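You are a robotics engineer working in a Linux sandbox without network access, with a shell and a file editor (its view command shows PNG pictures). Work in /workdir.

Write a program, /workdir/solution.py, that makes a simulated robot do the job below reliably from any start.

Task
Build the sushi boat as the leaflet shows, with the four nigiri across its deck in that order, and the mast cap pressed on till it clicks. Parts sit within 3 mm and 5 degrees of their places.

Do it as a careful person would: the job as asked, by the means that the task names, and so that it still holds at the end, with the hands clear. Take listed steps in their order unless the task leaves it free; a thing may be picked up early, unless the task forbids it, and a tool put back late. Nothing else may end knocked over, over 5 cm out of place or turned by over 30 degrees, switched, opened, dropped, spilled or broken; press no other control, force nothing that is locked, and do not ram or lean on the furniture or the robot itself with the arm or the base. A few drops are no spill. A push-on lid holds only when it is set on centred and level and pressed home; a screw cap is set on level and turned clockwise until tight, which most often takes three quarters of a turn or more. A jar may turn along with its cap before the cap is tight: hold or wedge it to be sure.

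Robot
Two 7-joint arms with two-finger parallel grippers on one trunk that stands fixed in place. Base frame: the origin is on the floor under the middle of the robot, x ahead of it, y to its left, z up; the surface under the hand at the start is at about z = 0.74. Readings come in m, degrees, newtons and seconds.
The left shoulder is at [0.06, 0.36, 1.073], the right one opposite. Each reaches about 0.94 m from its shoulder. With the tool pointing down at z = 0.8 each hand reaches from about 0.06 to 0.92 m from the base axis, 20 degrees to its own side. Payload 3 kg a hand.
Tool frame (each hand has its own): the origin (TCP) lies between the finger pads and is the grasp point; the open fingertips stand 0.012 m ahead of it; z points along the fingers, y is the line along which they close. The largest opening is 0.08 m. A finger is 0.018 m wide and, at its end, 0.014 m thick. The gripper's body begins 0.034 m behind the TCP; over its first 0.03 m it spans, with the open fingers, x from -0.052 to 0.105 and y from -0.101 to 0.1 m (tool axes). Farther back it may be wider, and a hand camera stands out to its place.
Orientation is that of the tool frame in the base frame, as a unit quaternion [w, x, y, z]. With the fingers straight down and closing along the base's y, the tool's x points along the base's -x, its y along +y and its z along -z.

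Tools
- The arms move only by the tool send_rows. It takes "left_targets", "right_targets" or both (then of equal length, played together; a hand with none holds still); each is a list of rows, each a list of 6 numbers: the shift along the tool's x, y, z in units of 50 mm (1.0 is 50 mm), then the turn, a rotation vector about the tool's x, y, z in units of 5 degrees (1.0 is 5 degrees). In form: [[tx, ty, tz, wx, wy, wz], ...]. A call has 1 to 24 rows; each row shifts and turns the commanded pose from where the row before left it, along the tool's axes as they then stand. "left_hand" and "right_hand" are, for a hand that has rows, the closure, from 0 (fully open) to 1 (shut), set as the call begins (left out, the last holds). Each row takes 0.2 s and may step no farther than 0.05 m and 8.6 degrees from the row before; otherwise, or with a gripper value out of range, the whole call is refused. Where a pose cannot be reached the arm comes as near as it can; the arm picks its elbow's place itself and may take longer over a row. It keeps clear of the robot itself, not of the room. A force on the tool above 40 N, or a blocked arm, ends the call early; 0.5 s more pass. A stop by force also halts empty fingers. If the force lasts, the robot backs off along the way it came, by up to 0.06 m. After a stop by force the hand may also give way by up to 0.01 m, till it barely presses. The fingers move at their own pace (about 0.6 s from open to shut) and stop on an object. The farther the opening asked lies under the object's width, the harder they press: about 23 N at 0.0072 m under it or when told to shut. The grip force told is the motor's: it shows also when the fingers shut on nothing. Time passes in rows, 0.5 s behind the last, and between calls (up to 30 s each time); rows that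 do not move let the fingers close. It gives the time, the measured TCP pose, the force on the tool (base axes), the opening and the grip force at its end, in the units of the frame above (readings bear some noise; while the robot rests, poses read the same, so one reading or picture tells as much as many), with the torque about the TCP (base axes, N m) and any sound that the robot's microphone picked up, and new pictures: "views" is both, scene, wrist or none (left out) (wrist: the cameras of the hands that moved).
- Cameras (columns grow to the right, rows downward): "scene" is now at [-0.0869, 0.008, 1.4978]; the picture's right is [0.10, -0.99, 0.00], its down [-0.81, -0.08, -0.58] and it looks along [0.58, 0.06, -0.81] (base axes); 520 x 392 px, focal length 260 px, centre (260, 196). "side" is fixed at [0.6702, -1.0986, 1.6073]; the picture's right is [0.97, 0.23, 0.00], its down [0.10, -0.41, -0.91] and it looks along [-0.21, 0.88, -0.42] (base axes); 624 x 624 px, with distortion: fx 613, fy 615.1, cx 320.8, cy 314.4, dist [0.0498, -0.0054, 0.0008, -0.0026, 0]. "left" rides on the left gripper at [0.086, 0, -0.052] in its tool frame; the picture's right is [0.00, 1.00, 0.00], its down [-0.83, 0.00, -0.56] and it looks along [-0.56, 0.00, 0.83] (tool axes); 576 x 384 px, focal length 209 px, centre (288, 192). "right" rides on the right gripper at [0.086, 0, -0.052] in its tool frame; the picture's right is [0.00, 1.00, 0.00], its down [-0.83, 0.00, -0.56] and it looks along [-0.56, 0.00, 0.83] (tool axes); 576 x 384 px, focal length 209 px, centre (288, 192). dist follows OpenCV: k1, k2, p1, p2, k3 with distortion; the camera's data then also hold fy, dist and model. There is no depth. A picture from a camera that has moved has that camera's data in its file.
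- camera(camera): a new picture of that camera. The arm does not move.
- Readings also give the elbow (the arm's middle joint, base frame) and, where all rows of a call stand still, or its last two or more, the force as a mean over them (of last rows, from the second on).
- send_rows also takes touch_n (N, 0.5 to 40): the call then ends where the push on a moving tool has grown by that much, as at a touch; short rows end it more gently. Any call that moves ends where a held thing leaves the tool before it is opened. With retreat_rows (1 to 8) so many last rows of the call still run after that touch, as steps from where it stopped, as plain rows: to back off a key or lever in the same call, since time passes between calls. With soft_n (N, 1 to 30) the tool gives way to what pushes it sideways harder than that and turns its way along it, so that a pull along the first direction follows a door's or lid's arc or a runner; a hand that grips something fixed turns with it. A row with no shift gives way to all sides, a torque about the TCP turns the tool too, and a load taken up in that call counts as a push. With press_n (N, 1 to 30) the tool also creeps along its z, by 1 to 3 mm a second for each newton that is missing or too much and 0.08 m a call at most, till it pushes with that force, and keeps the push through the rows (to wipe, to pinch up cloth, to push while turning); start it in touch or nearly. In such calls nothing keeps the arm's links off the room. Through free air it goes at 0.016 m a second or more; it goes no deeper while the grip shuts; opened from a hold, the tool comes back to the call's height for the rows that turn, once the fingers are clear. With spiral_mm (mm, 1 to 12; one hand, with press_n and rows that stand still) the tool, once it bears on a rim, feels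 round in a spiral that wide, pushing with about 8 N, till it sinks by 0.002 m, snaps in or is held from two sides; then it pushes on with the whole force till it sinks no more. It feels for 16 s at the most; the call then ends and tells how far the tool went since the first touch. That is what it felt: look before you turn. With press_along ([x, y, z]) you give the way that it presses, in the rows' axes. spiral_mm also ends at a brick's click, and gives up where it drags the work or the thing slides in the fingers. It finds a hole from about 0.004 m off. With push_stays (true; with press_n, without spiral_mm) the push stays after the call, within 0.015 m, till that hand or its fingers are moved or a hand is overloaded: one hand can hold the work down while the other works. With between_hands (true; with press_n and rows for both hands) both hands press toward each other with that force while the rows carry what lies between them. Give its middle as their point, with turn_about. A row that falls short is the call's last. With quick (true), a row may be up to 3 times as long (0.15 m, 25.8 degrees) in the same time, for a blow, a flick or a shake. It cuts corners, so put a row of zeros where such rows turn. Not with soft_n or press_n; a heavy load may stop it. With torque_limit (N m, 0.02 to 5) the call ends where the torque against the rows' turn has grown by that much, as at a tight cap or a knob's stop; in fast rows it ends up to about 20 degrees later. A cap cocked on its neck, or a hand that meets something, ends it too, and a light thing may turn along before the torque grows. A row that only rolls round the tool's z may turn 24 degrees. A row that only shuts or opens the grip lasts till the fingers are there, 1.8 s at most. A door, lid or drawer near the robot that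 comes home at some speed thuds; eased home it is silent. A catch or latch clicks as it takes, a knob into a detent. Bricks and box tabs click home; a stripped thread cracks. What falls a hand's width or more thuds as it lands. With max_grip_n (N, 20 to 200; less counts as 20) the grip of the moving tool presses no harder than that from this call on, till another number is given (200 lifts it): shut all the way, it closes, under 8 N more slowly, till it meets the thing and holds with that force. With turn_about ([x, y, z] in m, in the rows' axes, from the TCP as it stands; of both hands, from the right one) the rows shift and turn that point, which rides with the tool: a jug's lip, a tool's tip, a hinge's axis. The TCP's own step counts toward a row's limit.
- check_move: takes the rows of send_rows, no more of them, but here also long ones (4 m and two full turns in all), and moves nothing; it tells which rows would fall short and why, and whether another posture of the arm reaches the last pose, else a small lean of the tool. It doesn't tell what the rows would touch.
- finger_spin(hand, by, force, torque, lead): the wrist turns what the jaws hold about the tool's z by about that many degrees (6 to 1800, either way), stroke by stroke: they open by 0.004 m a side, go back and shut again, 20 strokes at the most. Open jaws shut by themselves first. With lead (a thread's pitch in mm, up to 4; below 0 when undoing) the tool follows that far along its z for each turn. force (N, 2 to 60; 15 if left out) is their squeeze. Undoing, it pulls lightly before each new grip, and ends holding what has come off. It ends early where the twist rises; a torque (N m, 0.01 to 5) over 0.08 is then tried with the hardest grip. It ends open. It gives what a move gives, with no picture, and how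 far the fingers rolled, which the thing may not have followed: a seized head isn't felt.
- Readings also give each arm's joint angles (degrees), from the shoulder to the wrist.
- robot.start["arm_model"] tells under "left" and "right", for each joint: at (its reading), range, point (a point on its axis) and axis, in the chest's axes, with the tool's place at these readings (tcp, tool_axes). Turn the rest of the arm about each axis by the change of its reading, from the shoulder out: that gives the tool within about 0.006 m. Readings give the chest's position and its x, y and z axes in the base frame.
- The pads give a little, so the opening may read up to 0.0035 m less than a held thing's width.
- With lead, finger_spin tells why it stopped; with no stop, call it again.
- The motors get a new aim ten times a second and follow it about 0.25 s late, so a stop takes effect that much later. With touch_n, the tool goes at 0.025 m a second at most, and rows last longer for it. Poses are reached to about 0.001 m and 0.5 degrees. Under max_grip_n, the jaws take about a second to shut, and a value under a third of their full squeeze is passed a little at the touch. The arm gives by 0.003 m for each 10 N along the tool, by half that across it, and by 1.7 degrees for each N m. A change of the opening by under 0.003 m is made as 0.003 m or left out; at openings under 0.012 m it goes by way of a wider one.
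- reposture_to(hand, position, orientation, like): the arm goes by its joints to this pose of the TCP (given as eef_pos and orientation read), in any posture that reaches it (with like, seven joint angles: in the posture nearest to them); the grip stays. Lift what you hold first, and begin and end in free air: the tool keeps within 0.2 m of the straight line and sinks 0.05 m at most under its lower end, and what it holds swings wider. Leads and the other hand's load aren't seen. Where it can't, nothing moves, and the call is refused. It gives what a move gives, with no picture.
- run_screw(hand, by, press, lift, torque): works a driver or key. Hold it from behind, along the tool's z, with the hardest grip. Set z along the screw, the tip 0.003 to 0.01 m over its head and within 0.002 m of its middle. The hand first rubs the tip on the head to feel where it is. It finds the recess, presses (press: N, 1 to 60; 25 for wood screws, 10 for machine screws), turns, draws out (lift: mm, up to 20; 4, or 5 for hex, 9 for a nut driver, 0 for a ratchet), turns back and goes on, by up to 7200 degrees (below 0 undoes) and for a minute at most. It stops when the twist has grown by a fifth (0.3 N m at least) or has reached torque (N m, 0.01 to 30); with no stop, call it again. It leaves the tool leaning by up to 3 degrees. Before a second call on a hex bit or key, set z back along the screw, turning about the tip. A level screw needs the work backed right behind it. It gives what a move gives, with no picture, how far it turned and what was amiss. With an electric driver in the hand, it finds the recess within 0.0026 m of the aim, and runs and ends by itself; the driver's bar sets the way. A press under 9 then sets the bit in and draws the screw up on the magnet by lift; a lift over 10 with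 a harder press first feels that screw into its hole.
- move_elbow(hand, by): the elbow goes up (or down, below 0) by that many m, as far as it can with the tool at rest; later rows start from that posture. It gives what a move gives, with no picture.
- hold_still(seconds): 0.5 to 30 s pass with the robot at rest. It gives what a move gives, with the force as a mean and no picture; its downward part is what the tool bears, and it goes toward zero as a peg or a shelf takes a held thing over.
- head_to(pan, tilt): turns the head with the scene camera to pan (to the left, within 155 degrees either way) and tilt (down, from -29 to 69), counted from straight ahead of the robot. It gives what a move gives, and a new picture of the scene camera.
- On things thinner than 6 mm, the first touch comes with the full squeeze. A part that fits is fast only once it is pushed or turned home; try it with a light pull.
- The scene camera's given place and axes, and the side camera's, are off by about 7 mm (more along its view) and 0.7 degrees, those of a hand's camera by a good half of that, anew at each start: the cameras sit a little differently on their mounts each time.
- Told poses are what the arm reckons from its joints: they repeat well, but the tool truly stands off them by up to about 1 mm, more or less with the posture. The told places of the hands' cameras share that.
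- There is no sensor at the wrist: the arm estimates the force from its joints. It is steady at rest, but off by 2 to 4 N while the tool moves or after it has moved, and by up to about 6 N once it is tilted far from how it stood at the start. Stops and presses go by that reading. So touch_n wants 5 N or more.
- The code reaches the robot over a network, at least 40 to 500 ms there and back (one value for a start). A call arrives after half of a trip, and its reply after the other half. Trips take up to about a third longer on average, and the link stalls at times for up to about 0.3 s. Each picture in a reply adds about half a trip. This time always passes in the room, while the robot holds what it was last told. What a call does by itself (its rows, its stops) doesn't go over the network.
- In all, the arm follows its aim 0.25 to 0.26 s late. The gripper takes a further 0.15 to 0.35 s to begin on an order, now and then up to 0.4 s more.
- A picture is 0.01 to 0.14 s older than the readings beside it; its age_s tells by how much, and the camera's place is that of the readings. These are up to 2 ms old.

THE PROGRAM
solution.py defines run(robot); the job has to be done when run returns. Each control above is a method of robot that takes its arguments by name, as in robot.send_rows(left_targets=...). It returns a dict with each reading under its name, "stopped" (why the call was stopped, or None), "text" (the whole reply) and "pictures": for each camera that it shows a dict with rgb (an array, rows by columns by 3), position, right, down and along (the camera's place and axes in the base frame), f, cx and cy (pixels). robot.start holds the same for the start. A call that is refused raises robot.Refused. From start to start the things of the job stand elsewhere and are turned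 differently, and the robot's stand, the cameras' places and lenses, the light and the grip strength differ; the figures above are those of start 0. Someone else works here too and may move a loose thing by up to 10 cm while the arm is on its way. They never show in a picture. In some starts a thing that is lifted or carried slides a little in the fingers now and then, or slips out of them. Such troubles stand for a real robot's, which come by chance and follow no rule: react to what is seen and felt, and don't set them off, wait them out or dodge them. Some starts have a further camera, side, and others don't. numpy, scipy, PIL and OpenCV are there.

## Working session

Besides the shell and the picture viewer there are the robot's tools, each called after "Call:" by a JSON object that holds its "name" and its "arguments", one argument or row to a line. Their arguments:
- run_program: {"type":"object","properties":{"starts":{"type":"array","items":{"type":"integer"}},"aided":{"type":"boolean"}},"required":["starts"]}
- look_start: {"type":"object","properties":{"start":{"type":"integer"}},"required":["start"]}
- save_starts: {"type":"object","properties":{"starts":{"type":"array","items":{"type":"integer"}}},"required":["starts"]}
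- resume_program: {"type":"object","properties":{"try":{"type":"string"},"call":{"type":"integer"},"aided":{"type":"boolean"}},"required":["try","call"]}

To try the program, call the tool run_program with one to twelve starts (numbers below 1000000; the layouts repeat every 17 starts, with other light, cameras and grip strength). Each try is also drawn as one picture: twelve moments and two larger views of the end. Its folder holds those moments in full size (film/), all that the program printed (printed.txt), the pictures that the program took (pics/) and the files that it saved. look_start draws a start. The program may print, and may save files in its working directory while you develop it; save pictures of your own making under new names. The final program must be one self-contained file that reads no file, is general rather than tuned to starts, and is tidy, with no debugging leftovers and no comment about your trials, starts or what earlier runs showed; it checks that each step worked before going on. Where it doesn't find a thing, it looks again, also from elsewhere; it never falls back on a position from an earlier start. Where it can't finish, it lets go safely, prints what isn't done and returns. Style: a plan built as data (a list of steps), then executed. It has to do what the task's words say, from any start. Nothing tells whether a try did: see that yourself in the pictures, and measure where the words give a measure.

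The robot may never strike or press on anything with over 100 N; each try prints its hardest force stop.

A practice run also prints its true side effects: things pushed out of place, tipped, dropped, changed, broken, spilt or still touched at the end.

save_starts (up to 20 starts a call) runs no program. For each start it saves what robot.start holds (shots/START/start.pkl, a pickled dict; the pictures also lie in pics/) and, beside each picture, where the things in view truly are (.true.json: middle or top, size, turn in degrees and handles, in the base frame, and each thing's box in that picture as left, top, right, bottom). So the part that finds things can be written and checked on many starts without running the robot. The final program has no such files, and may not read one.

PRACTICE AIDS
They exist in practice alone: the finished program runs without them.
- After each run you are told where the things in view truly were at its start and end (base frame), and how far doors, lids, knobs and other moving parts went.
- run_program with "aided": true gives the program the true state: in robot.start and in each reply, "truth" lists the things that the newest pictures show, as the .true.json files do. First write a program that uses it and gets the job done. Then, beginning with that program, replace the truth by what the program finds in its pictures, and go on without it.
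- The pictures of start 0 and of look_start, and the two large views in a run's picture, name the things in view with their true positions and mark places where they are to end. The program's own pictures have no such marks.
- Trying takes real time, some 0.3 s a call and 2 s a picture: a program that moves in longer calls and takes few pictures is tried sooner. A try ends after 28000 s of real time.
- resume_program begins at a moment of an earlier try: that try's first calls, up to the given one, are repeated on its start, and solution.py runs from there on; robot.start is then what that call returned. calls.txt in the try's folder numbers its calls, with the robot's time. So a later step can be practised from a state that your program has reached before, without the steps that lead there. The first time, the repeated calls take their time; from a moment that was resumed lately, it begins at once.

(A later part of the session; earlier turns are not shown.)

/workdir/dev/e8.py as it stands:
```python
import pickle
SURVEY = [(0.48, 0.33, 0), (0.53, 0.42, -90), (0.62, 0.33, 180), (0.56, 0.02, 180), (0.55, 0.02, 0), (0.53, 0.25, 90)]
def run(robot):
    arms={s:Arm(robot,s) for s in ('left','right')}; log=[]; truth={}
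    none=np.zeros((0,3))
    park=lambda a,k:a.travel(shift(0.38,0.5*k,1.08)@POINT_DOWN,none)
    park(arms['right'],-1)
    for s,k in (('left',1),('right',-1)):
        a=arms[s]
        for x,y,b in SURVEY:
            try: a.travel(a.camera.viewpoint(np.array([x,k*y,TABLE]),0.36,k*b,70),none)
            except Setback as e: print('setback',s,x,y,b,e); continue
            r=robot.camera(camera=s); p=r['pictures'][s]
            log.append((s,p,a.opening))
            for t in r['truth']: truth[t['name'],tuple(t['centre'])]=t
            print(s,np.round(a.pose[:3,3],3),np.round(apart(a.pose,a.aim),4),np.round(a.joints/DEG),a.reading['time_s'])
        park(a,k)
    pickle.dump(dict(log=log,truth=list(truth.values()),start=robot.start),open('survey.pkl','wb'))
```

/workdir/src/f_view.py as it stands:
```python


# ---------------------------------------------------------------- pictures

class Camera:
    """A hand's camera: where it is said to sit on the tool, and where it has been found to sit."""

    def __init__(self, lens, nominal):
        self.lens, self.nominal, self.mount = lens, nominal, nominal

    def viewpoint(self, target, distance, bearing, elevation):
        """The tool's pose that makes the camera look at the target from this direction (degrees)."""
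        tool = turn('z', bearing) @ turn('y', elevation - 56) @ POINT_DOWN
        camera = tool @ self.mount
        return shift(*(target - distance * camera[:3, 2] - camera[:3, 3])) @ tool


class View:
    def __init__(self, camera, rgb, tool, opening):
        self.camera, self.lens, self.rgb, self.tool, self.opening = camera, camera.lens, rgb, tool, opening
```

Call:
{"name": "run_program", "arguments": {
  "starts": [0,1,2,3,5,6,7,8,9,10,11,12],
  "aided": true
}}

```text
start 0: the program ran to its end; ended at 80 s after 42 calls; force stops 0; side effects: none; picture: runs/012_start0/film.png
truly, at the start (base frame, m): boat hull middle [0.5, 0.017, 0.782], turned -89.0 degrees; bamboo deck middle [0.332, -0.029, 0.754], turned 92.0 degrees; boat cabin middle [0.508, 0.307, 0.763], turned -22.0 degrees; cabin roof middle [0.614, 0.463, 0.756], turned -170.0 degrees; boat railing middle [0.362, -0.233, 0.752], turned 115.0 degrees; boat railing middle [0.353, -0.342, 0.752], turned -180.0 degrees; boat mast middle [0.475, -0.335, 0.834], turned -90.0 degrees; boat sail middle [0.56, -0.297, 0.809], turned -90.0 degrees; tuna nigiri middle [0.271, 0.404, 0.753], turned -174.0 degrees; omelette nigiri middle [0.36, 0.448, 0.759], turned -171.0 degrees; prawn nigiri middle [0.584, 0.318, 0.753], turned -128.0 degrees; mackerel nigiri middle [0.528, 0.384, 0.753], turned -113.0 degrees; mast cap middle [0.613, -0.232, 0.749], turned 76.0 degrees; sushi slate middle [0.354, 0.309, 0.746], turned -90.0 degrees; sushi boat leaflet middle [0.786, 0.045, 0.873], turned -100.0 degrees
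truly, at the end (base frame, m): boat hull middle [0.5, 0.017, 0.782], turned -89.0 degrees; bamboo deck middle [0.332, -0.029, 0.754], turned 92.0 degrees; boat cabin middle [0.508, 0.307, 0.763], turned -22.0 degrees; cabin roof middle [0.614, 0.463, 0.756], turned -170.0 degrees; boat railing middle [0.362, -0.233, 0.752], turned 115.0 degrees; boat railing middle [0.353, -0.342, 0.752], turned -180.0 degrees; boat mast middle [0.475, -0.335, 0.834], turned -90.0 degrees; boat sail middle [0.56, -0.297, 0.809], turned -90.0 degrees; tuna nigiri middle [0.271, 0.404, 0.753], turned -174.0 degrees; omelette nigiri middle [0.36, 0.448, 0.759], turned -171.0 degrees; prawn nigiri middle [0.584, 0.318, 0.753], turned -128.0 degrees; mackerel nigiri middle [0.528, 0.384, 0.753], turned -113.0 degrees; mast cap middle [0.613, -0.232, 0.749], turned 76.0 degrees; sushi slate middle [0.354, 0.309, 0.746], turned -90.0 degrees
left [0.428 0.329 1.006] [2.000e-04 2.769e-01] [  5. -18.  -0. 146.   1.  66.   4.] 8.2
left [0.529 0.472 1.006] [2.000e-04 2.313e-01] [ -7.  -7.  -3. 138. -19.  48. -87.] 13.6
left [0.672 0.331 1.007] [0.0004 0.2723] [  -1.    9.    4.  121.   -2.   36. -176.] 18.9
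left [0.613 0.021 1.006] [0.0004 0.1622] [  33.   16.   -0.  111.  -11.   42. -139.] 24.6
left [0.498 0.019 1.006] [0.0004 0.2667] [ 36.  11.  -1. 112.   9.  69.  31.] 31.8
left [0.531 0.198 1.007] [0.0004 0.1289] [ 15.  -5.   0. 136.  19.  47.  93.] 36.5
right [ 0.428 -0.33   1.007] [0.0005 0.1781] [  5. -18.  -1. 146.   1.  66.   4.] 45.9
right [ 0.531 -0.472  1.007] [0.0005 0.3377] [ -5.  -7.  -5. 138. -20.  49. -87.] 51.2
right [ 0.673 -0.33   1.007] [0.0004 0.1555] [   1.    9.    2.  121.   -2.   36. -176.] 56.5
right [ 0.612 -0.02   1.007] [0.0003 0.2723] [  33.   16.    0.  111.  -11.   42. -140.] 62.2
right [ 0.498 -0.021  1.008] [0.0006 0.2903] [ 35.  11.  -0. 112.   9.  69.  31.] 69.4
right [ 0.53  -0.198  1.007] [0.0005 0.0947] [ 14.  -5.   2. 136.  19.  47.  93.] 74.1

start 1: the program ran to its end; ended at 72 s after 42 calls; force stops 0; side effects: none; picture: runs/012_start1/film.png
truly, at the start (base frame, m): boat hull middle [0.557, 0.006, 0.782], turned -89.0 degrees; bamboo deck middle [0.379, -0.004, 0.754], turned -87.0 degrees; boat cabin middle [0.543, 0.298, 0.763], turned -140.0 degrees; cabin roof middle [0.445, 0.477, 0.756], turned 3.0 degrees; boat railing middle [0.487, -0.403, 0.752], turned -176.0 degrees; boat railing middle [0.395, -0.258, 0.752], turned -84.0 degrees; boat mast middle [0.525, -0.335, 0.834], turned -90.0 degrees; boat sail middle [0.61, -0.297, 0.809], turned -90.0 degrees; tuna nigiri middle [0.513, 0.484, 0.753], turned -160.0 degrees; omelette nigiri middle [0.371, 0.304, 0.765], turned 102.0 degrees; prawn nigiri middle [0.339, 0.441, 0.753], turned -103.0 degrees; mackerel nigiri middle [0.648, 0.378, 0.753], turned 49.0 degrees; mast cap middle [0.67, -0.373, 0.749], turned -160.0 degrees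; sushi slate middle [0.413, 0.283, 0.746], turned -89.0 degrees; sushi boat leaflet middle [0.838, 0.042, 0.873], turned -91.0 degrees
truly, at the end (base frame, m): boat hull middle [0.557, 0.006, 0.782], turned -89.0 degrees; bamboo deck middle [0.379, -0.004, 0.754], turned -87.0 degrees; boat cabin middle [0.543, 0.298, 0.763], turned -140.0 degrees; cabin roof middle [0.445, 0.477, 0.756], turned 3.0 degrees; boat railing middle [0.487, -0.403, 0.752], turned -176.0 degrees; boat railing middle [0.395, -0.258, 0.752], turned -84.0 degrees; boat mast middle [0.525, -0.335, 0.834], turned -90.0 degrees; boat sail middle [0.61, -0.297, 0.809], turned -90.0 degrees; tuna nigiri middle [0.513, 0.484, 0.753], turned -160.0 degrees; omelette nigiri middle [0.371, 0.304, 0.765], turned 102.0 degrees; prawn nigiri middle [0.339, 0.441, 0.753], turned -103.0 degrees; mackerel nigiri middle [0.648, 0.378, 0.753], turned 49.0 degrees; mast cap middle [0.67, -0.373, 0.749], turned -160.0 degrees; sushi slate middle [0.413, 0.283, 0.746], turned -89.0 degrees
left [0.427 0.331 1.006] [0.0007 0.1555] [  5. -18.  -0. 146.   1.  66.   4.] 7.6
left [0.53  0.473 1.006] [0.0002 0.0313] [ -5.  -7.  -5. 138. -19.  48. -87.] 12.3
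left [0.673 0.33  1.007] [0.0007 0.337 ] [   0.    9.    3.  121.   -2.   36. -176.] 17.0
left [0.612 0.019 1.006] [3.000e-04 3.169e-01] [  32.   16.    0.  111.  -11.   42. -140.] 20.6
left [0.498 0.02  1.006] [0.0004 0.3517] [ 36.  11.  -0. 112.   9.  68.  31.] 27.3
left [0.53  0.198 1.006] [1.00e-04 2.48e-01] [ 15.  -5.   0. 136.  19.  46.  93.] 31.4
right [ 0.427 -0.331  1.007] [0.0006 0.1781] [  4. -18.  -0. 146.   1.  66.   4.] 41.3
right [ 0.53  -0.473  1.007] [0.0004 0.1289] [ -8.  -7.  -2. 138. -19.  48. -87.] 46.1
right [ 0.673 -0.33   1.007] [0.0004 0.1931] [  -2.    9.    5.  121.   -3.   36. -175.] 50.8
right [ 0.613 -0.02   1.007] [0.0005 0.37  ] [  33.   16.   -0.  111.  -11.   42. -140.] 55.9
right [ 0.497 -0.02   1.007] [0.0002 0.1363] [ 36.  11.  -1. 112.   9.  69.  31.] 62.6
right [ 0.53  -0.197  1.007] [0.0003 0.1289] [ 16.  -6.   0. 136.  19.  47.  93.] 66.8

start 2: the program ran to its end; ended at 64 s after 42 calls; force stops 0; side effects: none; picture: runs/012_start2/film.png
truly, at the start (base frame, m): boat hull middle [0.605, 0.024, 0.782], turned -90.0 degrees; bamboo deck middle [0.458, -0.065, 0.754], turned -90.0 degrees; boat cabin middle [0.571, 0.301, 0.763], turned 154.0 degrees; cabin roof middle [0.597, 0.471, 0.756], turned 114.0 degrees; boat railing middle [0.376, -0.298, 0.752], turned 92.0 degrees; boat railing middle [0.482, -0.296, 0.752], turned 82.0 degrees; boat mast middle [0.575, -0.335, 0.834], turned -90.0 degrees; boat sail middle [0.66, -0.297, 0.809], turned -90.0 degrees; tuna nigiri middle [0.641, 0.39, 0.753], turned 1.0 degrees; omelette nigiri middle [0.393, 0.44, 0.753], turned -70.0 degrees; prawn nigiri middle [0.393, 0.254, 0.753], turned 176.0 degrees; mackerel nigiri middle [0.664, 0.3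, 0.753], turned -16.0 degrees; mast cap middle [0.765, -0.254, 0.749], turned 61.0 degrees; sushi slate middle [0.46, 0.3, 0.746], turned -90.0 degrees; sushi boat leaflet middle [0.897, 0.031, 0.873], turned -95.0 degrees
truly, at the end (base frame, m): boat hull middle [0.605, 0.024, 0.782], turned -90.0 degrees; bamboo deck middle [0.458, -0.065, 0.754], turned -90.0 degrees; boat cabin middle [0.571, 0.301, 0.763], turned 154.0 degrees; cabin roof middle [0.597, 0.471, 0.756], turned 114.0 degrees; boat railing middle [0.376, -0.298, 0.752], turned 92.0 degrees; boat railing middle [0.482, -0.296, 0.752], turned 82.0 degrees; boat mast middle [0.575, -0.335, 0.834], turned -90.0 degrees; boat sail middle [0.66, -0.297, 0.809], turned -90.0 degrees; tuna nigiri middle [0.641, 0.39, 0.753], turned 1.0 degrees; omelette nigiri middle [0.393, 0.44, 0.753], turned -70.0 degrees; prawn nigiri middle [0.393, 0.254, 0.753], turned 176.0 degrees; mackerel nigiri middle [0.664, 0.3, 0.753], turned -16.0 degrees; mast cap middle [0.765, -0.254, 0.749], turned 61.0 degrees; sushi slate middle [0.46, 0.3, 0.746], turned -90.0 degrees
left [0.428 0.328 1.007] [0.0005 0.2563] [  5. -18.  -0. 146.   1.  66.   4.] 5.7
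left [0.529 0.472 1.007] [2.000e-04 2.129e-01] [ -7.  -7.  -2. 138. -19.  48. -87.] 10.0
left [0.672 0.332 1.007] [0.0007 0.1149] [  -2.    9.    5.  121.   -2.   36. -175.] 14.2
left [0.613 0.021 1.007] [0.0005 0.2471] [  33.   16.   -0.  111.  -11.   42. -140.] 18.8
left [0.497 0.018 1.007] [0.0005 0.2769] [ 37.  11.  -1. 112.   9.  69.  32.] 25.0
left [0.531 0.197 1.007] [0.0003 0.165 ] [ 14.  -5.   2. 136.  19.  47.  93.] 28.6
right [ 0.427 -0.33   1.008] [0.0006 0.1555] [  4. -18.  -0. 146.   1.  66.   4.] 36.4
right [ 0.53  -0.473  1.008] [0.0004 0.2313] [ -8.  -7.  -1. 138. -19.  48. -87.] 40.7
right [ 0.672 -0.33   1.008] [0.0004 0.1781] [  -2.    9.    6.  121.   -3.   36. -175.] 45.0
right [ 0.613 -0.02   1.008] [0.0004 0.1622] [  32.   16.    0.  111.  -12.   42. -139.] 49.5
right [ 0.498 -0.02   1.008] [0.0003 0.2769] [ 36.  11.  -1. 112.   9.  68.  31.] 55.7
right [ 0.53  -0.198  1.008] [0.0003 0.248 ] [ 15.  -5.   1. 136.  19.  47.  93.] 59.3

start 3: the program ran to its end; ended at 79 s after 42 calls; force stops 0; side effects: none; picture: runs/012_start3/film.png
truly, at the start (base frame, m): boat hull middle [0.573, 0.102, 0.782], turned -87.0 degrees; bamboo deck middle [0.415, 0.094, 0.754], turned -93.0 degrees; boat cabin middle [0.535, 0.434, 0.763], turned 68.0 degrees; cabin roof middle [0.566, 0.584, 0.756], turned 101.0 degrees; boat railing middle [0.334, -0.179, 0.752], turned -95.0 degrees; boat railing middle [0.443, -0.124, 0.752], turned -102.0 degrees; boat mast middle [0.525, -0.235, 0.834], turned -90.0 degrees; boat sail middle [0.61, -0.197, 0.809], turned -90.0 degrees; tuna nigiri middle [0.416, 0.559, 0.753], turned -83.0 degrees; omelette nigiri middle [0.639, 0.437, 0.753], turned -18.0 degrees; prawn nigiri middle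 [0.376, 0.362, 0.765], turned -20.0 degrees; mackerel nigiri middle [0.64, 0.512, 0.753], turned 120.0 degrees; mast cap middle [0.705, -0.161, 0.749], turned 54.0 degrees; sushi slate middle [0.388, 0.406, 0.746], turned -94.0 degrees
truly, at the end (base frame, m): boat hull middle [0.573, 0.102, 0.782], turned -87.0 degrees; bamboo deck middle [0.415, 0.094, 0.754], turned -93.0 degrees; boat cabin middle [0.535, 0.434, 0.763], turned 68.0 degrees; cabin roof middle [0.566, 0.584, 0.756], turned 101.0 degrees; boat railing middle [0.334, -0.179, 0.752], turned -95.0 degrees; boat railing middle [0.443, -0.124, 0.752], turned -102.0 degrees; boat mast middle [0.525, -0.235, 0.834], turned -90.0 degrees; boat sail middle [0.61, -0.197, 0.809], turned -90.0 degrees; tuna nigiri middle [0.416, 0.559, 0.753], turned -83.0 degrees; omelette nigiri middle [0.639, 0.437, 0.753], turned -18.0 degrees; prawn nigiri middle [0.376, 0.362, 0.765], turned -20.0 degrees; mackerel nigiri middle [0.64, 0.512, 0.753], turned 120.0 degrees; mast cap middle [0.705, -0.161, 0.749], turned 54.0 degrees; sushi slate middle [0.388, 0.406, 0.746], turned -94.0 degrees
left [0.426 0.331 1.007] [0.0005 0.0085] [  3. -19.   1. 146.   2.  66.   3.] 7.1
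left [0.531 0.474 1.007] [0.0004 0.1289] [ -7.  -7.  -3. 138. -19.  48. -87.] 12.6
left [0.674 0.329 1.007] [0.0002 0.1622] [  -2.    9.    5.  121.   -2.   36. -175.] 17.8
left [0.614 0.019 1.006] [0.0004 0.3169] [  34.   16.   -1.  111.  -11.   42. -140.] 21.9
left [0.496 0.021 1.006] [0.0004 0.1555] [ 38.  11.  -2. 113.   9.  68.  31.] 29.1
left [0.529 0.196 1.007] [0.0005 0.2572] [ 16.  -6.   0. 136.  18.  46.  93.] 33.7
right [ 0.427 -0.329  1.007] [0.0003 0.2521] [  5. -18.  -1. 146.   1.  66.   4.] 44.0
right [ 0.529 -0.473  1.007] [0.0004 0.0313] [ -9.  -7.  -1. 138. -19.  48. -88.] 50.1
right [ 0.673 -0.331  1.007] [0.0004 0.2521] [  -3.    9.    6.  121.   -2.   36. -176.] 55.4
right [ 0.613 -0.021  1.007] [0.0004 0.3772] [  33.   15.    0.  111.  -11.   42. -140.] 60.9
right [ 0.497 -0.019  1.007] [0.0004 0.3623] [ 37.  11.  -1. 112.   9.  68.  31.] 68.2
right [ 0.531 -0.197  1.007] [0.0003 0.2991] [ 16.  -5.  -0. 136.  18.  47.  93.] 72.9

start 5: the program ran to its end; ended at 64 s after 42 calls; force stops 0; side effects: none; picture: runs/012_start5/film.png
truly, at the start (base frame, m): boat hull middle [0.624, -0.015, 0.782], turned -84.0 degrees; bamboo deck middle [0.442, -0.02, 0.754], turned -90.0 degrees; boat cabin middle [0.476, 0.426, 0.763], turned -113.0 degrees; cabin roof middle [0.627, 0.317, 0.756], turned 95.0 degrees; boat railing middle [0.413, -0.302, 0.752], turned -54.0 degrees; boat railing middle [0.371, -0.083, 0.752], turned 87.0 degrees; boat mast middle [0.575, -0.385, 0.834], turned -90.0 degrees; boat sail middle [0.66, -0.347, 0.809], turned -90.0 degrees; tuna nigiri middle [0.58, 0.253, 0.753], turned -91.0 degrees; omelette nigiri middle [0.457, 0.269, 0.765], turned -176.0 degrees; prawn nigiri middle [0.362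, 0.227, 0.753], turned -10.0 degrees; mackerel nigiri middle [0.667, 0.401, 0.753], turned 179.0 degrees; mast cap middle [0.505, -0.399, 0.749], turned 41.0 degrees; sushi slate middle [0.434, 0.227, 0.746], turned -93.0 degrees; sushi boat leaflet middle [0.874, -0.032, 0.873], turned -94.0 degrees
truly, at the end (base frame, m): boat hull middle [0.624, -0.015, 0.782], turned -84.0 degrees; bamboo deck middle [0.442, -0.02, 0.754], turned -90.0 degrees; boat cabin middle [0.476, 0.426, 0.763], turned -113.0 degrees; cabin roof middle [0.627, 0.317, 0.756], turned 95.0 degrees; boat railing middle [0.413, -0.302, 0.752], turned -54.0 degrees; boat railing middle [0.371, -0.083, 0.752], turned 87.0 degrees; boat mast middle [0.575, -0.385, 0.834], turned -90.0 degrees; boat sail middle [0.66, -0.347, 0.809], turned -90.0 degrees; tuna nigiri middle [0.58, 0.253, 0.753], turned -91.0 degrees; omelette nigiri middle [0.457, 0.269, 0.765], turned -176.0 degrees; prawn nigiri middle [0.362, 0.227, 0.753], turned -10.0 degrees; mackerel nigiri middle [0.667, 0.401, 0.753], turned 179.0 degrees; mast cap middle [0.505, -0.399, 0.749], turned 41.0 degrees; sushi slate middle [0.434, 0.227, 0.746], turned -93.0 degrees
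left [0.426 0.329 1.007] [0.0006 0.1622] [  5. -18.  -1. 146.   1.  66.   4.] 7.4
left [0.529 0.474 1.007] [0.0003 0.2632] [ -7.  -7.  -3. 138. -19.  48. -87.] 11.7
left [0.674 0.331 1.007] [0.0003 0.2189] [  -2.    9.    4.  121.   -2.   36. -176.] 15.9
left [0.614 0.02  1.007] [0.0003 0.2769] [  33.   16.   -1.  111.  -11.   42. -140.] 19.1
left [0.496 0.019 1.007] [2.000e-04 3.169e-01] [ 37.  11.  -1. 112.   9.  68.  31.] 25.3
left [0.531 0.196 1.007] [2.000e-04 3.596e-01] [ 15.  -5.   0. 136.  19.  47.  93.] 28.9
right [ 0.427 -0.329  1.008] [0.0005 0.3169] [  5. -19.  -1. 146.   1.  66.   4.] 36.7
right [ 0.53  -0.473  1.008] [0.0003 0.2074] [ -7.  -7.  -2. 138. -19.  49. -87.] 41.0
right [ 0.673 -0.33   1.008] [0.0004 0.1555] [  -2.    9.    5.  121.   -2.   36. -175.] 45.2
right [ 0.613 -0.02   1.008] [0.0003 0.2723] [  33.   16.   -0.  111.  -11.   42. -140.] 49.8
right [ 0.497 -0.02   1.008] [2.000e-04 2.723e-01] [ 37.  11.  -2. 112.   9.  68.  31.] 55.9
right [ 0.53  -0.197  1.007] [0.0005 0.1534] [ 15.  -5.   1. 136.  18.  47.  94.] 59.5

start 6: the program ran to its end; ended at 64 s after 42 calls; force stops 0; side effects: none; picture: runs/012_start6/film.png
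truly, at the start (base frame, m): boat hull middle [0.607, -0.034, 0.782], turned -93.0 degrees; bamboo deck middle [0.446, -0.011, 0.754], turned -86.0 degrees; boat cabin middle [0.687, 0.36, 0.763], turned 136.0 degrees; cabin roof middle [0.604, 0.269, 0.756], turned -74.0 degrees; boat railing middle [0.407, -0.296, 0.752], turned -105.0 degrees; boat railing middle [0.477, -0.305, 0.752], turned -78.0 degrees; boat mast middle [0.575, -0.385, 0.834], turned -90.0 degrees; boat sail middle [0.66, -0.347, 0.809], turned -90.0 degrees; tuna nigiri middle [0.395, 0.165, 0.76], turned 102.0 degrees; omelette nigiri middle [0.434, 0.371, 0.763], turned 161.0 degrees; prawn nigiri middle [0.381, 0.273, 0.753], turned 6.0 degrees; mackerel nigiri middle [0.614, 0.44, 0.753], turned 94.0 degrees; mast cap middle [0.729, -0.105, 0.749], turned -156.0 degrees; sushi slate middle [0.445, 0.248, 0.746], turned -82.0 degrees; sushi boat leaflet middle [0.879, 0.058, 0.873], turned -90.0 degrees
truly, at the end (base frame, m): boat hull middle [0.607, -0.034, 0.782], turned -93.0 degrees; bamboo deck middle [0.446, -0.011, 0.754], turned -86.0 degrees; boat cabin middle [0.687, 0.36, 0.763], turned 136.0 degrees; cabin roof middle [0.604, 0.269, 0.756], turned -74.0 degrees; boat railing middle [0.407, -0.296, 0.752], turned -105.0 degrees; boat railing middle [0.477, -0.305, 0.752], turned -78.0 degrees; boat mast middle [0.575, -0.385, 0.834], turned -90.0 degrees; boat sail middle [0.66, -0.347, 0.809], turned -90.0 degrees; tuna nigiri middle [0.395, 0.165, 0.76], turned 102.0 degrees; omelette nigiri middle [0.434, 0.371, 0.763], turned 161.0 degrees; prawn nigiri middle [0.381, 0.273, 0.753], turned 6.0 degrees; mackerel nigiri middle [0.614, 0.44, 0.753], turned 94.0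 degrees; mast cap middle [0.729, -0.105, 0.749], turned -156.0 degrees; sushi slate middle [0.445, 0.248, 0.746], turned -82.0 degrees
left [0.427 0.329 1.006] [0.0005 0.1149] [  3. -18.   1. 146.   2.  66.   4.] 7.1
left [0.529 0.473 1.006] [0.0004 0.1613] [ -8.  -7.  -2. 138. -19.  48. -87.] 11.4
left [0.673 0.331 1.006] [0.0003 0.2563] [  -2.    9.    5.  121.   -3.   36. -175.] 15.6
left [0.613 0.021 1.006] [3.000e-04 3.169e-01] [  33.   16.   -1.  111.  -11.   42. -140.] 18.8
left [0.497 0.019 1.006] [3.000e-04 4.352e-01] [ 37.  11.  -2. 112.   9.  69.  31.] 24.9
left [0.531 0.197 1.006] [0.0003 0.2803] [ 16.  -5.   0. 136.  19.  47.  93.] 28.5
right [ 0.427 -0.331  1.008] [0.0005 0.1931] [  4. -19.  -0. 146.   1.  66.   3.] 36.4
right [ 0.531 -0.474  1.007] [2.000e-04 2.675e-01] [ -6.  -7.  -4. 137. -19.  49. -87.] 40.7
right [ 0.674 -0.328  1.008] [0.0004 0.2521] [  -0.    9.    4.  121.   -2.   36. -176.] 44.9
right [ 0.613 -0.019  1.007] [0.0004 0.2751] [  34.   16.   -1.  111.  -11.   42. -139.] 49.5
right [ 0.497 -0.021  1.007] [0.0006 0.3241] [ 37.  11.  -2. 112.   9.  68.  31.] 55.6
right [ 0.529 -0.197  1.008] [0.0003 0.1534] [ 15.  -6.   1. 136.  19.  47.  93.] 59.2

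start 7: the program ran to its end; ended at 77 s after 42 calls; force stops 0; side effects: none; picture: runs/012_start7/film.png
truly, at the start (base frame, m): boat hull middle [0.592, 0.037, 0.782], turned -95.0 degrees; bamboo deck middle [0.394, 0.028, 0.754], turned -89.0 degrees; boat cabin middle [0.712, 0.322, 0.763], turned 161.0 degrees; cabin roof middle [0.554, 0.405, 0.756], turned -81.0 degrees; boat railing middle [0.388, -0.2, 0.752], turned 94.0 degrees; boat railing middle [0.528, -0.424, 0.752], turned -133.0 degrees; boat mast middle [0.525, -0.335, 0.834], turned -90.0 degrees; boat sail middle [0.61, -0.297, 0.809], turned -90.0 degrees; tuna nigiri middle [0.579, 0.495, 0.753], turned -65.0 degrees; omelette nigiri middle [0.395, 0.384, 0.765], turned -79.0 degrees; prawn nigiri middle [0.401, 0.464, 0.753], turned 57.0 degrees; mackerel nigiri middle [0.356, 0.234, 0.753], turned -150.0 degrees; mast cap middle [0.57, -0.225, 0.749], turned 80.0 degrees; sushi slate middle [0.412, 0.299, 0.746], turned -79.0 degrees; sushi boat leaflet middle [0.848, 0.056, 0.873], turned -92.0 degrees
truly, at the end (base frame, m): boat hull middle [0.592, 0.037, 0.782], turned -95.0 degrees; bamboo deck middle [0.394, 0.028, 0.754], turned -89.0 degrees; boat cabin middle [0.712, 0.322, 0.763], turned 161.0 degrees; cabin roof middle [0.554, 0.405, 0.756], turned -81.0 degrees; boat railing middle [0.388, -0.2, 0.752], turned 94.0 degrees; boat railing middle [0.528, -0.424, 0.752], turned -133.0 degrees; boat mast middle [0.525, -0.335, 0.834], turned -90.0 degrees; boat sail middle [0.61, -0.297, 0.809], turned -90.0 degrees; tuna nigiri middle [0.579, 0.495, 0.753], turned -65.0 degrees; omelette nigiri middle [0.395, 0.384, 0.765], turned -79.0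 degrees; prawn nigiri middle [0.401, 0.464, 0.753], turned 57.0 degrees; mackerel nigiri middle [0.356, 0.234, 0.753], turned -150.0 degrees; mast cap middle [0.57, -0.225, 0.749], turned 80.0 degrees; sushi slate middle [0.412, 0.299, 0.746], turned -79.0 degrees
left [0.426 0.329 1.006] [0.0004 0.2118] [  5. -18.  -1. 146.   1.  66.   4.] 6.8
left [0.529 0.474 1.006] [0.0002 0.1534] [ -7.  -7.  -3. 138. -19.  48. -88.] 12.0
left [0.674 0.331 1.006] [0.0005 0.1555] [  -1.    9.    4.  121.   -2.   36. -176.] 17.1
left [0.614 0.021 1.007] [0.0004 0.1622] [  33.   16.   -0.  111.  -11.   42. -140.] 22.5
left [0.496 0.018 1.006] [0.0007 0.1781] [ 37.  11.  -2. 112.   9.  69.  31.] 29.5
left [0.531 0.196 1.007] [0.0005 0.1613] [ 16.  -5.   0. 136.  19.  47.  93.] 34.0
right [ 0.426 -0.331  1.007] [0.0003 0.1622] [  4. -19.  -0. 146.   1.  66.   4.] 43.2
right [ 0.531 -0.474  1.007] [0.0002 0.1289] [-11.  -7.   1. 138. -18.  48. -88.] 48.4
right [ 0.674 -0.329  1.007] [1.00e-04 3.37e-01] [   1.    9.    2.  121.   -2.   36. -176.] 53.6
right [ 0.613 -0.019  1.007] [0.0006 0.1555] [  32.   16.    1.  111.  -12.   42. -139.] 59.1
right [ 0.496 -0.021  1.007] [0.0004 0.1555] [ 36.  11.  -0. 112.   9.  68.  31.] 66.2
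right [ 0.529 -0.196  1.007] [0.0004 0.1289] [ 15.  -6.   1. 136.  19.  47.  93.] 70.7

start 8: the program ran to its end; ended at 67 s after 42 calls; force stops 0; side effects: none; picture: runs/012_start8/film.png
truly, at the start (base frame, m): boat hull middle [0.625, 0.108, 0.782], turned 87.0 degrees; bamboo deck middle [0.453, 0.06, 0.754], turned -93.0 degrees; boat cabin middle [0.714, 0.416, 0.763], turned 43.0 degrees; cabin roof middle [0.583, 0.539, 0.756], turned -123.0 degrees; boat railing middle [0.376, 0.067, 0.752], turned 91.0 degrees; boat railing middle [0.535, -0.331, 0.752], turned -177.0 degrees; boat mast middle [0.575, -0.235, 0.834], turned -90.0 degrees; boat sail middle [0.66, -0.197, 0.809], turned -90.0 degrees; tuna nigiri middle [0.55, 0.453, 0.753], turned 22.0 degrees; omelette nigiri middle [0.48, 0.55, 0.765], turned 66.0 degrees; prawn nigiri middle [0.359, 0.364, 0.754], turned 132.0 degrees; mackerel nigiri middle [0.392, 0.486, 0.76], turned -124.0 degrees; mast cap middle [0.447, -0.143, 0.749], turned 44.0 degrees; sushi slate middle [0.446, 0.441, 0.746], turned -100.0 degrees
truly, at the end (base frame, m): boat hull middle [0.625, 0.108, 0.782], turned 87.0 degrees; bamboo deck middle [0.453, 0.06, 0.754], turned -93.0 degrees; boat cabin middle [0.714, 0.416, 0.763], turned 43.0 degrees; cabin roof middle [0.583, 0.539, 0.756], turned -123.0 degrees; boat railing middle [0.376, 0.067, 0.752], turned 91.0 degrees; boat railing middle [0.535, -0.331, 0.752], turned -177.0 degrees; boat mast middle [0.575, -0.235, 0.834], turned -90.0 degrees; boat sail middle [0.66, -0.197, 0.809], turned -90.0 degrees; tuna nigiri middle [0.55, 0.453, 0.753], turned 22.0 degrees; omelette nigiri middle [0.48, 0.55, 0.765], turned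 66.0 degrees; prawn nigiri middle [0.359, 0.364, 0.754], turned 132.0 degrees; mackerel nigiri middle [0.392, 0.486, 0.76], turned -124.0 degrees; mast cap middle [0.447, -0.143, 0.749], turned 44.0 degrees; sushi slate middle [0.446, 0.441, 0.746], turned -100.0 degrees
left [0.428 0.331 1.007] [0.0004 0.2471] [  3. -18.   1. 146.   2.  66.   3.] 6.0
left [0.531 0.472 1.007] [0.0004 0.2129] [ -5.  -7.  -5. 137. -19.  49. -87.] 10.7
left [0.672 0.329 1.007] [0.0003 0.2118] [   0.    9.    3.  121.   -2.   36. -176.] 15.2
left [0.612 0.019 1.007] [0.0002 0.1931] [  33.   16.   -0.  111.  -11.   42. -139.] 18.6
left [0.498 0.021 1.006] [1.000e-04 2.521e-01] [ 37.  11.  -2. 112.   9.  68.  31.] 25.1
left [0.529 0.198 1.007] [0.0005 0.1825] [ 14.  -6.   1. 136.  19.  47.  93.] 28.9
right [ 0.428 -0.329  1.007] [0.0006 0.1149] [  4. -18.  -0. 146.   1.  66.   4.] 37.3
right [ 0.529 -0.472  1.007] [0.0003 0.138 ] [ -7.  -7.  -3. 138. -19.  48. -87.] 41.9
right [ 0.673 -0.331  1.007] [0.0005 0.1363] [  -1.    9.    4.  121.   -2.   36. -176.] 46.5
right [ 0.612 -0.021  1.007] [0.0003 0.1931] [  33.   16.    0.  111.  -11.   42. -140.] 51.4
right [ 0.498 -0.019  1.007] [0.0003 0.2521] [ 36.  11.  -1. 112.   9.  68.  31.] 57.9
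right [ 0.531 -0.198  1.007] [0.0002 0.0839] [ 16.  -5.  -0. 136.  19.  47.  93.] 61.9

start 9: the program ran to its end; ended at 74 s after 42 calls; force stops 0; side effects: none; picture: runs/012_start9/film.png
truly, at the start (base frame, m): boat hull middle [0.508, -0.026, 0.782], turned -92.0 degrees; bamboo deck middle [0.338, -0.013, 0.754], turned -103.0 degrees; boat cabin middle [0.649, 0.39, 0.763], turned -65.0 degrees; cabin roof middle [0.315, 0.415, 0.756], turned -178.0 degrees; boat railing middle [0.303, -0.366, 0.752], turned -76.0 degrees; boat railing middle [0.389, -0.274, 0.752], turned -98.0 degrees; boat mast middle [0.475, -0.385, 0.834], turned -90.0 degrees; boat sail middle [0.56, -0.347, 0.809], turned -90.0 degrees; tuna nigiri middle [0.431, 0.405, 0.753], turned 87.0 degrees; omelette nigiri middle [0.352, 0.198, 0.765], turned 112.0 degrees; prawn nigiri middle [0.283, 0.255, 0.753], turned -168.0 degrees; mackerel nigiri middle [0.598, 0.26, 0.753], turned 14.0 degrees; mast cap middle [0.636, 0.034, 0.749], turned -151.0 degrees; sushi slate middle [0.36, 0.25, 0.746], turned -90.0 degrees; sushi boat leaflet middle [0.79, 0.03, 0.873], turned -89.0 degrees
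truly, at the end (base frame, m): boat hull middle [0.508, -0.026, 0.782], turned -92.0 degrees; bamboo deck middle [0.338, -0.013, 0.754], turned -103.0 degrees; boat cabin middle [0.649, 0.39, 0.763], turned -65.0 degrees; cabin roof middle [0.315, 0.415, 0.756], turned -178.0 degrees; boat railing middle [0.303, -0.366, 0.752], turned -76.0 degrees; boat railing middle [0.389, -0.274, 0.752], turned -98.0 degrees; boat mast middle [0.475, -0.385, 0.834], turned -90.0 degrees; boat sail middle [0.56, -0.347, 0.809], turned -90.0 degrees; tuna nigiri middle [0.431, 0.405, 0.753], turned 87.0 degrees; omelette nigiri middle [0.352, 0.198, 0.765], turned 112.0 degrees; prawn nigiri middle [0.283, 0.255, 0.753], turned -168.0 degrees; mackerel nigiri middle [0.598, 0.26, 0.753], turned 14.0 degrees; mast cap middle [0.636, 0.034, 0.749], turned -151.0 degrees; sushi slate middle [0.36, 0.25, 0.746], turned -90.0 degrees
left [0.426 0.329 1.007] [2.00e-04 2.98e-01] [  4. -18.   0. 146.   1.  66.   4.] 6.6
left [0.529 0.474 1.007] [0.0004 0.2129] [ -7.  -7.  -2. 138. -19.  48. -88.] 11.6
left [0.674 0.331 1.007] [0.0004 0.1363] [  -2.    9.    5.  121.   -2.   36. -176.] 16.6
left [0.613 0.022 1.008] [0.0008 0.2118] [  33.   15.   -0.  111.  -11.   42. -139.] 20.4
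left [0.496 0.019 1.007] [0.0004 0.1555] [ 36.  11.  -0. 112.   9.  68.  31.] 27.5
left [0.531 0.196 1.007] [0.0003 0.1295] [ 14.  -5.   2. 136.  19.  47.  93.] 31.9
right [ 0.426 -0.33   1.007] [0.0005 0.2189] [  4. -19.  -0. 146.   1.  66.   4.] 40.8
right [ 0.531 -0.474  1.008] [0.0006 0.3847] [ -6.  -7.  -4. 137. -19.  49. -87.] 46.0
right [ 0.674 -0.33   1.007] [0.0006 0.2903] [  -1.    9.    4.  121.   -2.   36. -176.] 51.0
right [ 0.614 -0.019  1.007] [2.000e-04 2.521e-01] [  33.   16.    0.  111.  -11.   42. -140.] 56.4
right [ 0.496 -0.021  1.007] [0.0004 0.2563] [ 36.  11.  -0. 112.   9.  68.  31.] 63.5
right [ 0.53  -0.196  1.007] [0.0005 0.2129] [ 15.  -5.   1. 136.  19.  47.  93.] 67.8

start 10: the program ran to its end; ended at 66 s after 42 calls; force stops 0; side effects: none; picture: runs/012_start10/film.png
truly, at the start (base frame, m): boat hull middle [0.555, 0.074, 0.782], turned -90.0 degrees; bamboo deck middle [0.397, 0.109, 0.754], turned 92.0 degrees; boat cabin middle [0.56, 0.353, 0.763], turned 10.0 degrees; cabin roof middle [0.533, 0.514, 0.756], turned 99.0 degrees; boat railing middle [0.361, -0.234, 0.752], turned -58.0 degrees; boat railing middle [0.677, -0.033, 0.752], turned -97.0 degrees; boat mast middle [0.525, -0.285, 0.834], turned -90.0 degrees; boat sail middle [0.61, -0.247, 0.809], turned -90.0 degrees; tuna nigiri middle [0.463, 0.365, 0.761], turned 62.0 degrees; omelette nigiri middle [0.633, 0.467, 0.753], turned -32.0 degrees; prawn nigiri middle [0.379, 0.356, 0.765], turned 121.0 degrees; mackerel nigiri middle [0.348, 0.466, 0.753], turned 13.0 degrees; mast cap middle [0.35, -0.039, 0.749], turned 179.0 degrees; sushi slate middle [0.402, 0.355, 0.746], turned -97.0 degrees
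truly, at the end (base frame, m): boat hull middle [0.555, 0.074, 0.782], turned -90.0 degrees; bamboo deck middle [0.397, 0.109, 0.754], turned 92.0 degrees; boat cabin middle [0.56, 0.353, 0.763], turned 10.0 degrees; cabin roof middle [0.533, 0.514, 0.756], turned 99.0 degrees; boat railing middle [0.361, -0.234, 0.752], turned -58.0 degrees; boat railing middle [0.677, -0.033, 0.752], turned -97.0 degrees; boat mast middle [0.525, -0.285, 0.834], turned -90.0 degrees; boat sail middle [0.61, -0.247, 0.809], turned -90.0 degrees; tuna nigiri middle [0.463, 0.365, 0.761], turned 62.0 degrees; omelette nigiri middle [0.633, 0.467, 0.753], turned -32.0 degrees; prawn nigiri middle [0.379, 0.356, 0.765], turned 121.0 degrees; mackerel nigiri middle [0.348, 0.466, 0.753], turned 13.0 degrees; mast cap middle [0.35, -0.039, 0.749], turned 179.0 degrees; sushi slate middle [0.402, 0.355, 0.746], turned -97.0 degrees
left [0.427 0.329 1.006] [0.0005 0.3241] [  4. -18.   0. 146.   1.  66.   4.] 6.6
left [0.529 0.473 1.007] [0.0005 0.2514] [ -7.  -7.  -3. 138. -19.  48. -87.] 11.0
left [0.673 0.331 1.007] [0.0004 0.3581] [  -2.    9.    5.  121.   -3.   36. -175.] 15.5
left [0.614 0.021 1.007] [0.0007 0.4039] [  33.   16.   -0.  111.  -11.   42. -140.] 18.8
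left [0.497 0.02  1.006] [0.0005 0.3873] [ 37.  11.  -2. 112.   9.  69.  31.] 25.1
left [0.531 0.196 1.007] [0.0004 0.2287] [ 21.  -5.  -5. 136.  18.  47.  94.] 28.8
right [ 0.428 -0.33   1.007] [0.0006 0.2521] [  4. -18.  -0. 146.   1.  66.   4.] 38.3
right [ 0.53  -0.472  1.007] [0.0005 0.2129] [ -5.  -7.  -5. 138. -19.  48. -87.] 42.8
right [ 0.673 -0.33   1.008] [0.0007 0.0085] [   1.    9.    2.  121.   -2.   36. -176.] 47.2
right [ 0.613 -0.02   1.007] [2.00e-04 3.37e-01] [  33.   16.   -0.  111.  -11.   42. -140.] 50.5
right [ 0.498 -0.02   1.007] [0.0006 0.1555] [ 37.  11.  -2. 112.   9.  68.  31.] 56.8
right [ 0.529 -0.197  1.007] [0.0007 0.2675] [ 15.  -6.   0. 136.  18.  47.  93.] 60.6

start 11: the program ran to its end; ended at 62 s after 42 calls; force stops 0; side effects: none; picture: runs/012_start11/film.png
truly, at the start (base frame, m): boat hull middle [0.545, -0.039, 0.782], turned -94.0 degrees; bamboo deck middle [0.323, -0.015, 0.754], turned -85.0 degrees; boat cabin middle [0.473, 0.296, 0.763], turned -7.0 degrees; cabin roof middle [0.636, 0.282, 0.756], turned 54.0 degrees; boat railing middle [0.399, -0.284, 0.752], turned -86.0 degrees; boat railing middle [0.341, -0.256, 0.752], turned 80.0 degrees; boat mast middle [0.475, -0.385, 0.834], turned -90.0 degrees; boat sail middle [0.56, -0.347, 0.809], turned -90.0 degrees; tuna nigiri middle [0.339, 0.43, 0.753], turned 43.0 degrees; omelette nigiri middle [0.498, 0.423, 0.753], turned 166.0 degrees; prawn nigiri middle [0.374, 0.143, 0.765], turned 172.0 degrees; mackerel nigiri middle [0.329, 0.178, 0.765], turned -168.0 degrees; mast cap middle [0.462, -0.44, 0.749], turned -44.0 degrees; sushi boat leaflet middle [0.789, -0.007, 0.873], turned -84.0 degrees; sushi slate middle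 [0.365, 0.26, 0.746], turned -99.0 degrees
truly, at the end (base frame, m): boat hull middle [0.545, -0.039, 0.782], turned -94.0 degrees; bamboo deck middle [0.323, -0.015, 0.754], turned -85.0 degrees; boat cabin middle [0.473, 0.296, 0.763], turned -7.0 degrees; cabin roof middle [0.636, 0.282, 0.756], turned 54.0 degrees; boat railing middle [0.399, -0.284, 0.752], turned -86.0 degrees; boat railing middle [0.341, -0.256, 0.752], turned 80.0 degrees; boat mast middle [0.475, -0.385, 0.834], turned -90.0 degrees; boat sail middle [0.56, -0.347, 0.809], turned -90.0 degrees; tuna nigiri middle [0.339, 0.43, 0.753], turned 43.0 degrees; omelette nigiri middle [0.498, 0.423, 0.753], turned 166.0 degrees; prawn nigiri middle [0.374, 0.143, 0.765], turned 172.0 degrees; mackerel nigiri middle [0.329, 0.178, 0.765], turned -168.0 degrees; mast cap middle [0.462, -0.44, 0.749], turned -44.0 degrees; sushi slate middle [0.365, 0.26, 0.746], turned -99.0 degrees
left [0.426 0.329 1.006] [0.0004 0.3437] [  6. -18.  -1. 146.   1.  66.   4.] 6.1
left [0.529 0.474 1.007] [0.0004 0.2962] [ -5.  -7.  -5. 138. -19.  48. -87.] 10.5
left [0.674 0.332 1.007] [0.0004 0.2292] [   0.    9.    3.  121.   -2.   36. -176.] 14.7
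left [0.614 0.021 1.007] [0.0006 0.337 ] [  33.   16.   -0.  111.  -11.   42. -140.] 17.8
left [0.496 0.019 1.007] [0.0003 0.1931] [ 37.  11.  -1. 112.   9.  68.  31.] 24.0
left [0.531 0.196 1.007] [0.0008 0.2313] [ 16.  -5.   0. 136.  18.  47.  93.] 27.6
right [ 0.427 -0.33   1.008] [3.00e-04 3.37e-01] [  5. -19.  -0. 146.   1.  66.   4.] 35.4
right [ 0.53  -0.473  1.008] [0.0002 0.1534] [ -7.  -7.  -2. 138. -19.  48. -87.] 39.7
right [ 0.673 -0.33   1.007] [2.000e-04 3.392e-01] [  -2.    9.    5.  121.   -2.   36. -176.] 44.0
right [ 0.613 -0.02   1.007] [0.0003 0.0085] [  33.   16.    0.  111.  -11.   42. -139.] 47.1
right [ 0.497 -0.021  1.007] [0.0005 0.1622] [ 36.  11.  -1. 112.   9.  69.  31.] 53.2
right [ 0.529 -0.197  1.008] [0.0004 0.2313] [ 16.  -6.   0. 136.  18.  47.  93.] 56.9

start 12: the program ran to its end; ended at 69 s after 42 calls; force stops 0; side effects: none; picture: runs/012_start12/film.png
truly, at the start (base frame, m): boat hull middle [0.505, 0.024, 0.782], turned -90.0 degrees; bamboo deck middle [0.343, 0.052, 0.754], turned -97.0 degrees; boat cabin middle [0.635, 0.281, 0.763], turned -43.0 degrees; cabin roof middle [0.61, 0.47, 0.756], turned -8.0 degrees; boat railing middle [0.326, -0.152, 0.752], turned -56.0 degrees; boat railing middle [0.368, -0.353, 0.752], turned 50.0 degrees; boat mast middle [0.475, -0.335, 0.834], turned -90.0 degrees; boat sail middle [0.56, -0.297, 0.809], turned -90.0 degrees; tuna nigiri middle [0.385, 0.34, 0.765], turned 83.0 degrees; omelette nigiri middle [0.3, 0.361, 0.76], turned -127.0 degrees; prawn nigiri middle [0.29, 0.262, 0.753], turned -3.0 degrees; mackerel nigiri middle [0.464, 0.366, 0.753], turned -50.0 degrees; mast cap middle [0.635, -0.03, 0.749], turned -165.0 degrees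; sushi boat leaflet middle [0.775, -0.046, 0.873], turned -92.0 degrees; sushi slate middle [0.36, 0.3, 0.746], turned -90.0 degrees
truly, at the end (base frame, m): boat hull middle [0.505, 0.024, 0.782], turned -90.0 degrees; bamboo deck middle [0.343, 0.052, 0.754], turned -97.0 degrees; boat cabin middle [0.635, 0.281, 0.763], turned -43.0 degrees; cabin roof middle [0.61, 0.47, 0.756], turned -8.0 degrees; boat railing middle [0.326, -0.152, 0.752], turned -56.0 degrees; boat railing middle [0.368, -0.353, 0.752], turned 50.0 degrees; boat mast middle [0.475, -0.335, 0.834], turned -90.0 degrees; boat sail middle [0.56, -0.297, 0.809], turned -90.0 degrees; tuna nigiri middle [0.385, 0.34, 0.765], turned 83.0 degrees; omelette nigiri middle [0.3, 0.361, 0.76], turned -127.0 degrees; prawn nigiri middle [0.29, 0.262, 0.753], turned -3.0 degrees; mackerel nigiri middle [0.464, 0.366, 0.753], turned -50.0 degrees; mast cap middle [0.635, -0.03, 0.749], turned -165.0 degrees; sushi slate middle [0.36, 0.3, 0.746], turned -90.0 degrees
left [0.427 0.331 1.007] [0.0003 0.2769] [  5. -18.  -1. 146.   1.  66.   4.] 6.7
left [0.531 0.473 1.007] [0.0002 0.0839] [ -6.  -7.  -4. 138. -19.  48. -87.] 11.4
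left [0.673 0.328 1.006] [0.0007 0.1149] [  -0.    9.    4.  121.   -2.   36. -176.] 16.0
left [0.613 0.019 1.007] [0.0004 0.2769] [  32.   16.    0.  111.  -11.   42. -140.] 19.4
left [0.497 0.021 1.006] [0.0007 0.337 ] [ 36.  11.  -1. 112.   9.  68.  31.] 26.0
left [0.529 0.197 1.007] [0.0004 0.248 ] [ 16.  -6.  -1. 136.  19.  47.  93.] 30.0
right [ 0.428 -0.33   1.007] [0.0004 0.337 ] [  5. -18.  -0. 146.   1.  66.   4.] 38.5
right [ 0.53  -0.472  1.007] [0.0008 0.1289] [ -6.  -7.  -4. 138. -19.  49. -87.] 43.2
right [ 0.672 -0.331  1.007] [0.0004 0.3241] [  -0.    9.    3.  121.   -2.   36. -175.] 47.8
right [ 0.613 -0.02   1.008] [0.0004 0.337 ] [  33.   15.   -0.  111.  -11.   42. -140.] 52.7
right [ 0.498 -0.02   1.007] [0.0006 0.2292] [ 37.  11.  -1. 112.   9.  69.  31.] 59.3
right [ 0.53  -0.198  1.007] [0.0003 0.263 ] [ 14.  -5.   2. 136.  19.  47.  92.] 63.3
```

```bash
cd /workdir && sed -i '/print(s,np.round/d' dev/e8.py && cat src/a_base.py src/b_shape.py src/c_edges.py src/d_chain.py src/e_parts.py src/f_view.py src/j_arm.py dev/e8.py > solution.py
```

```text
(no output)
```

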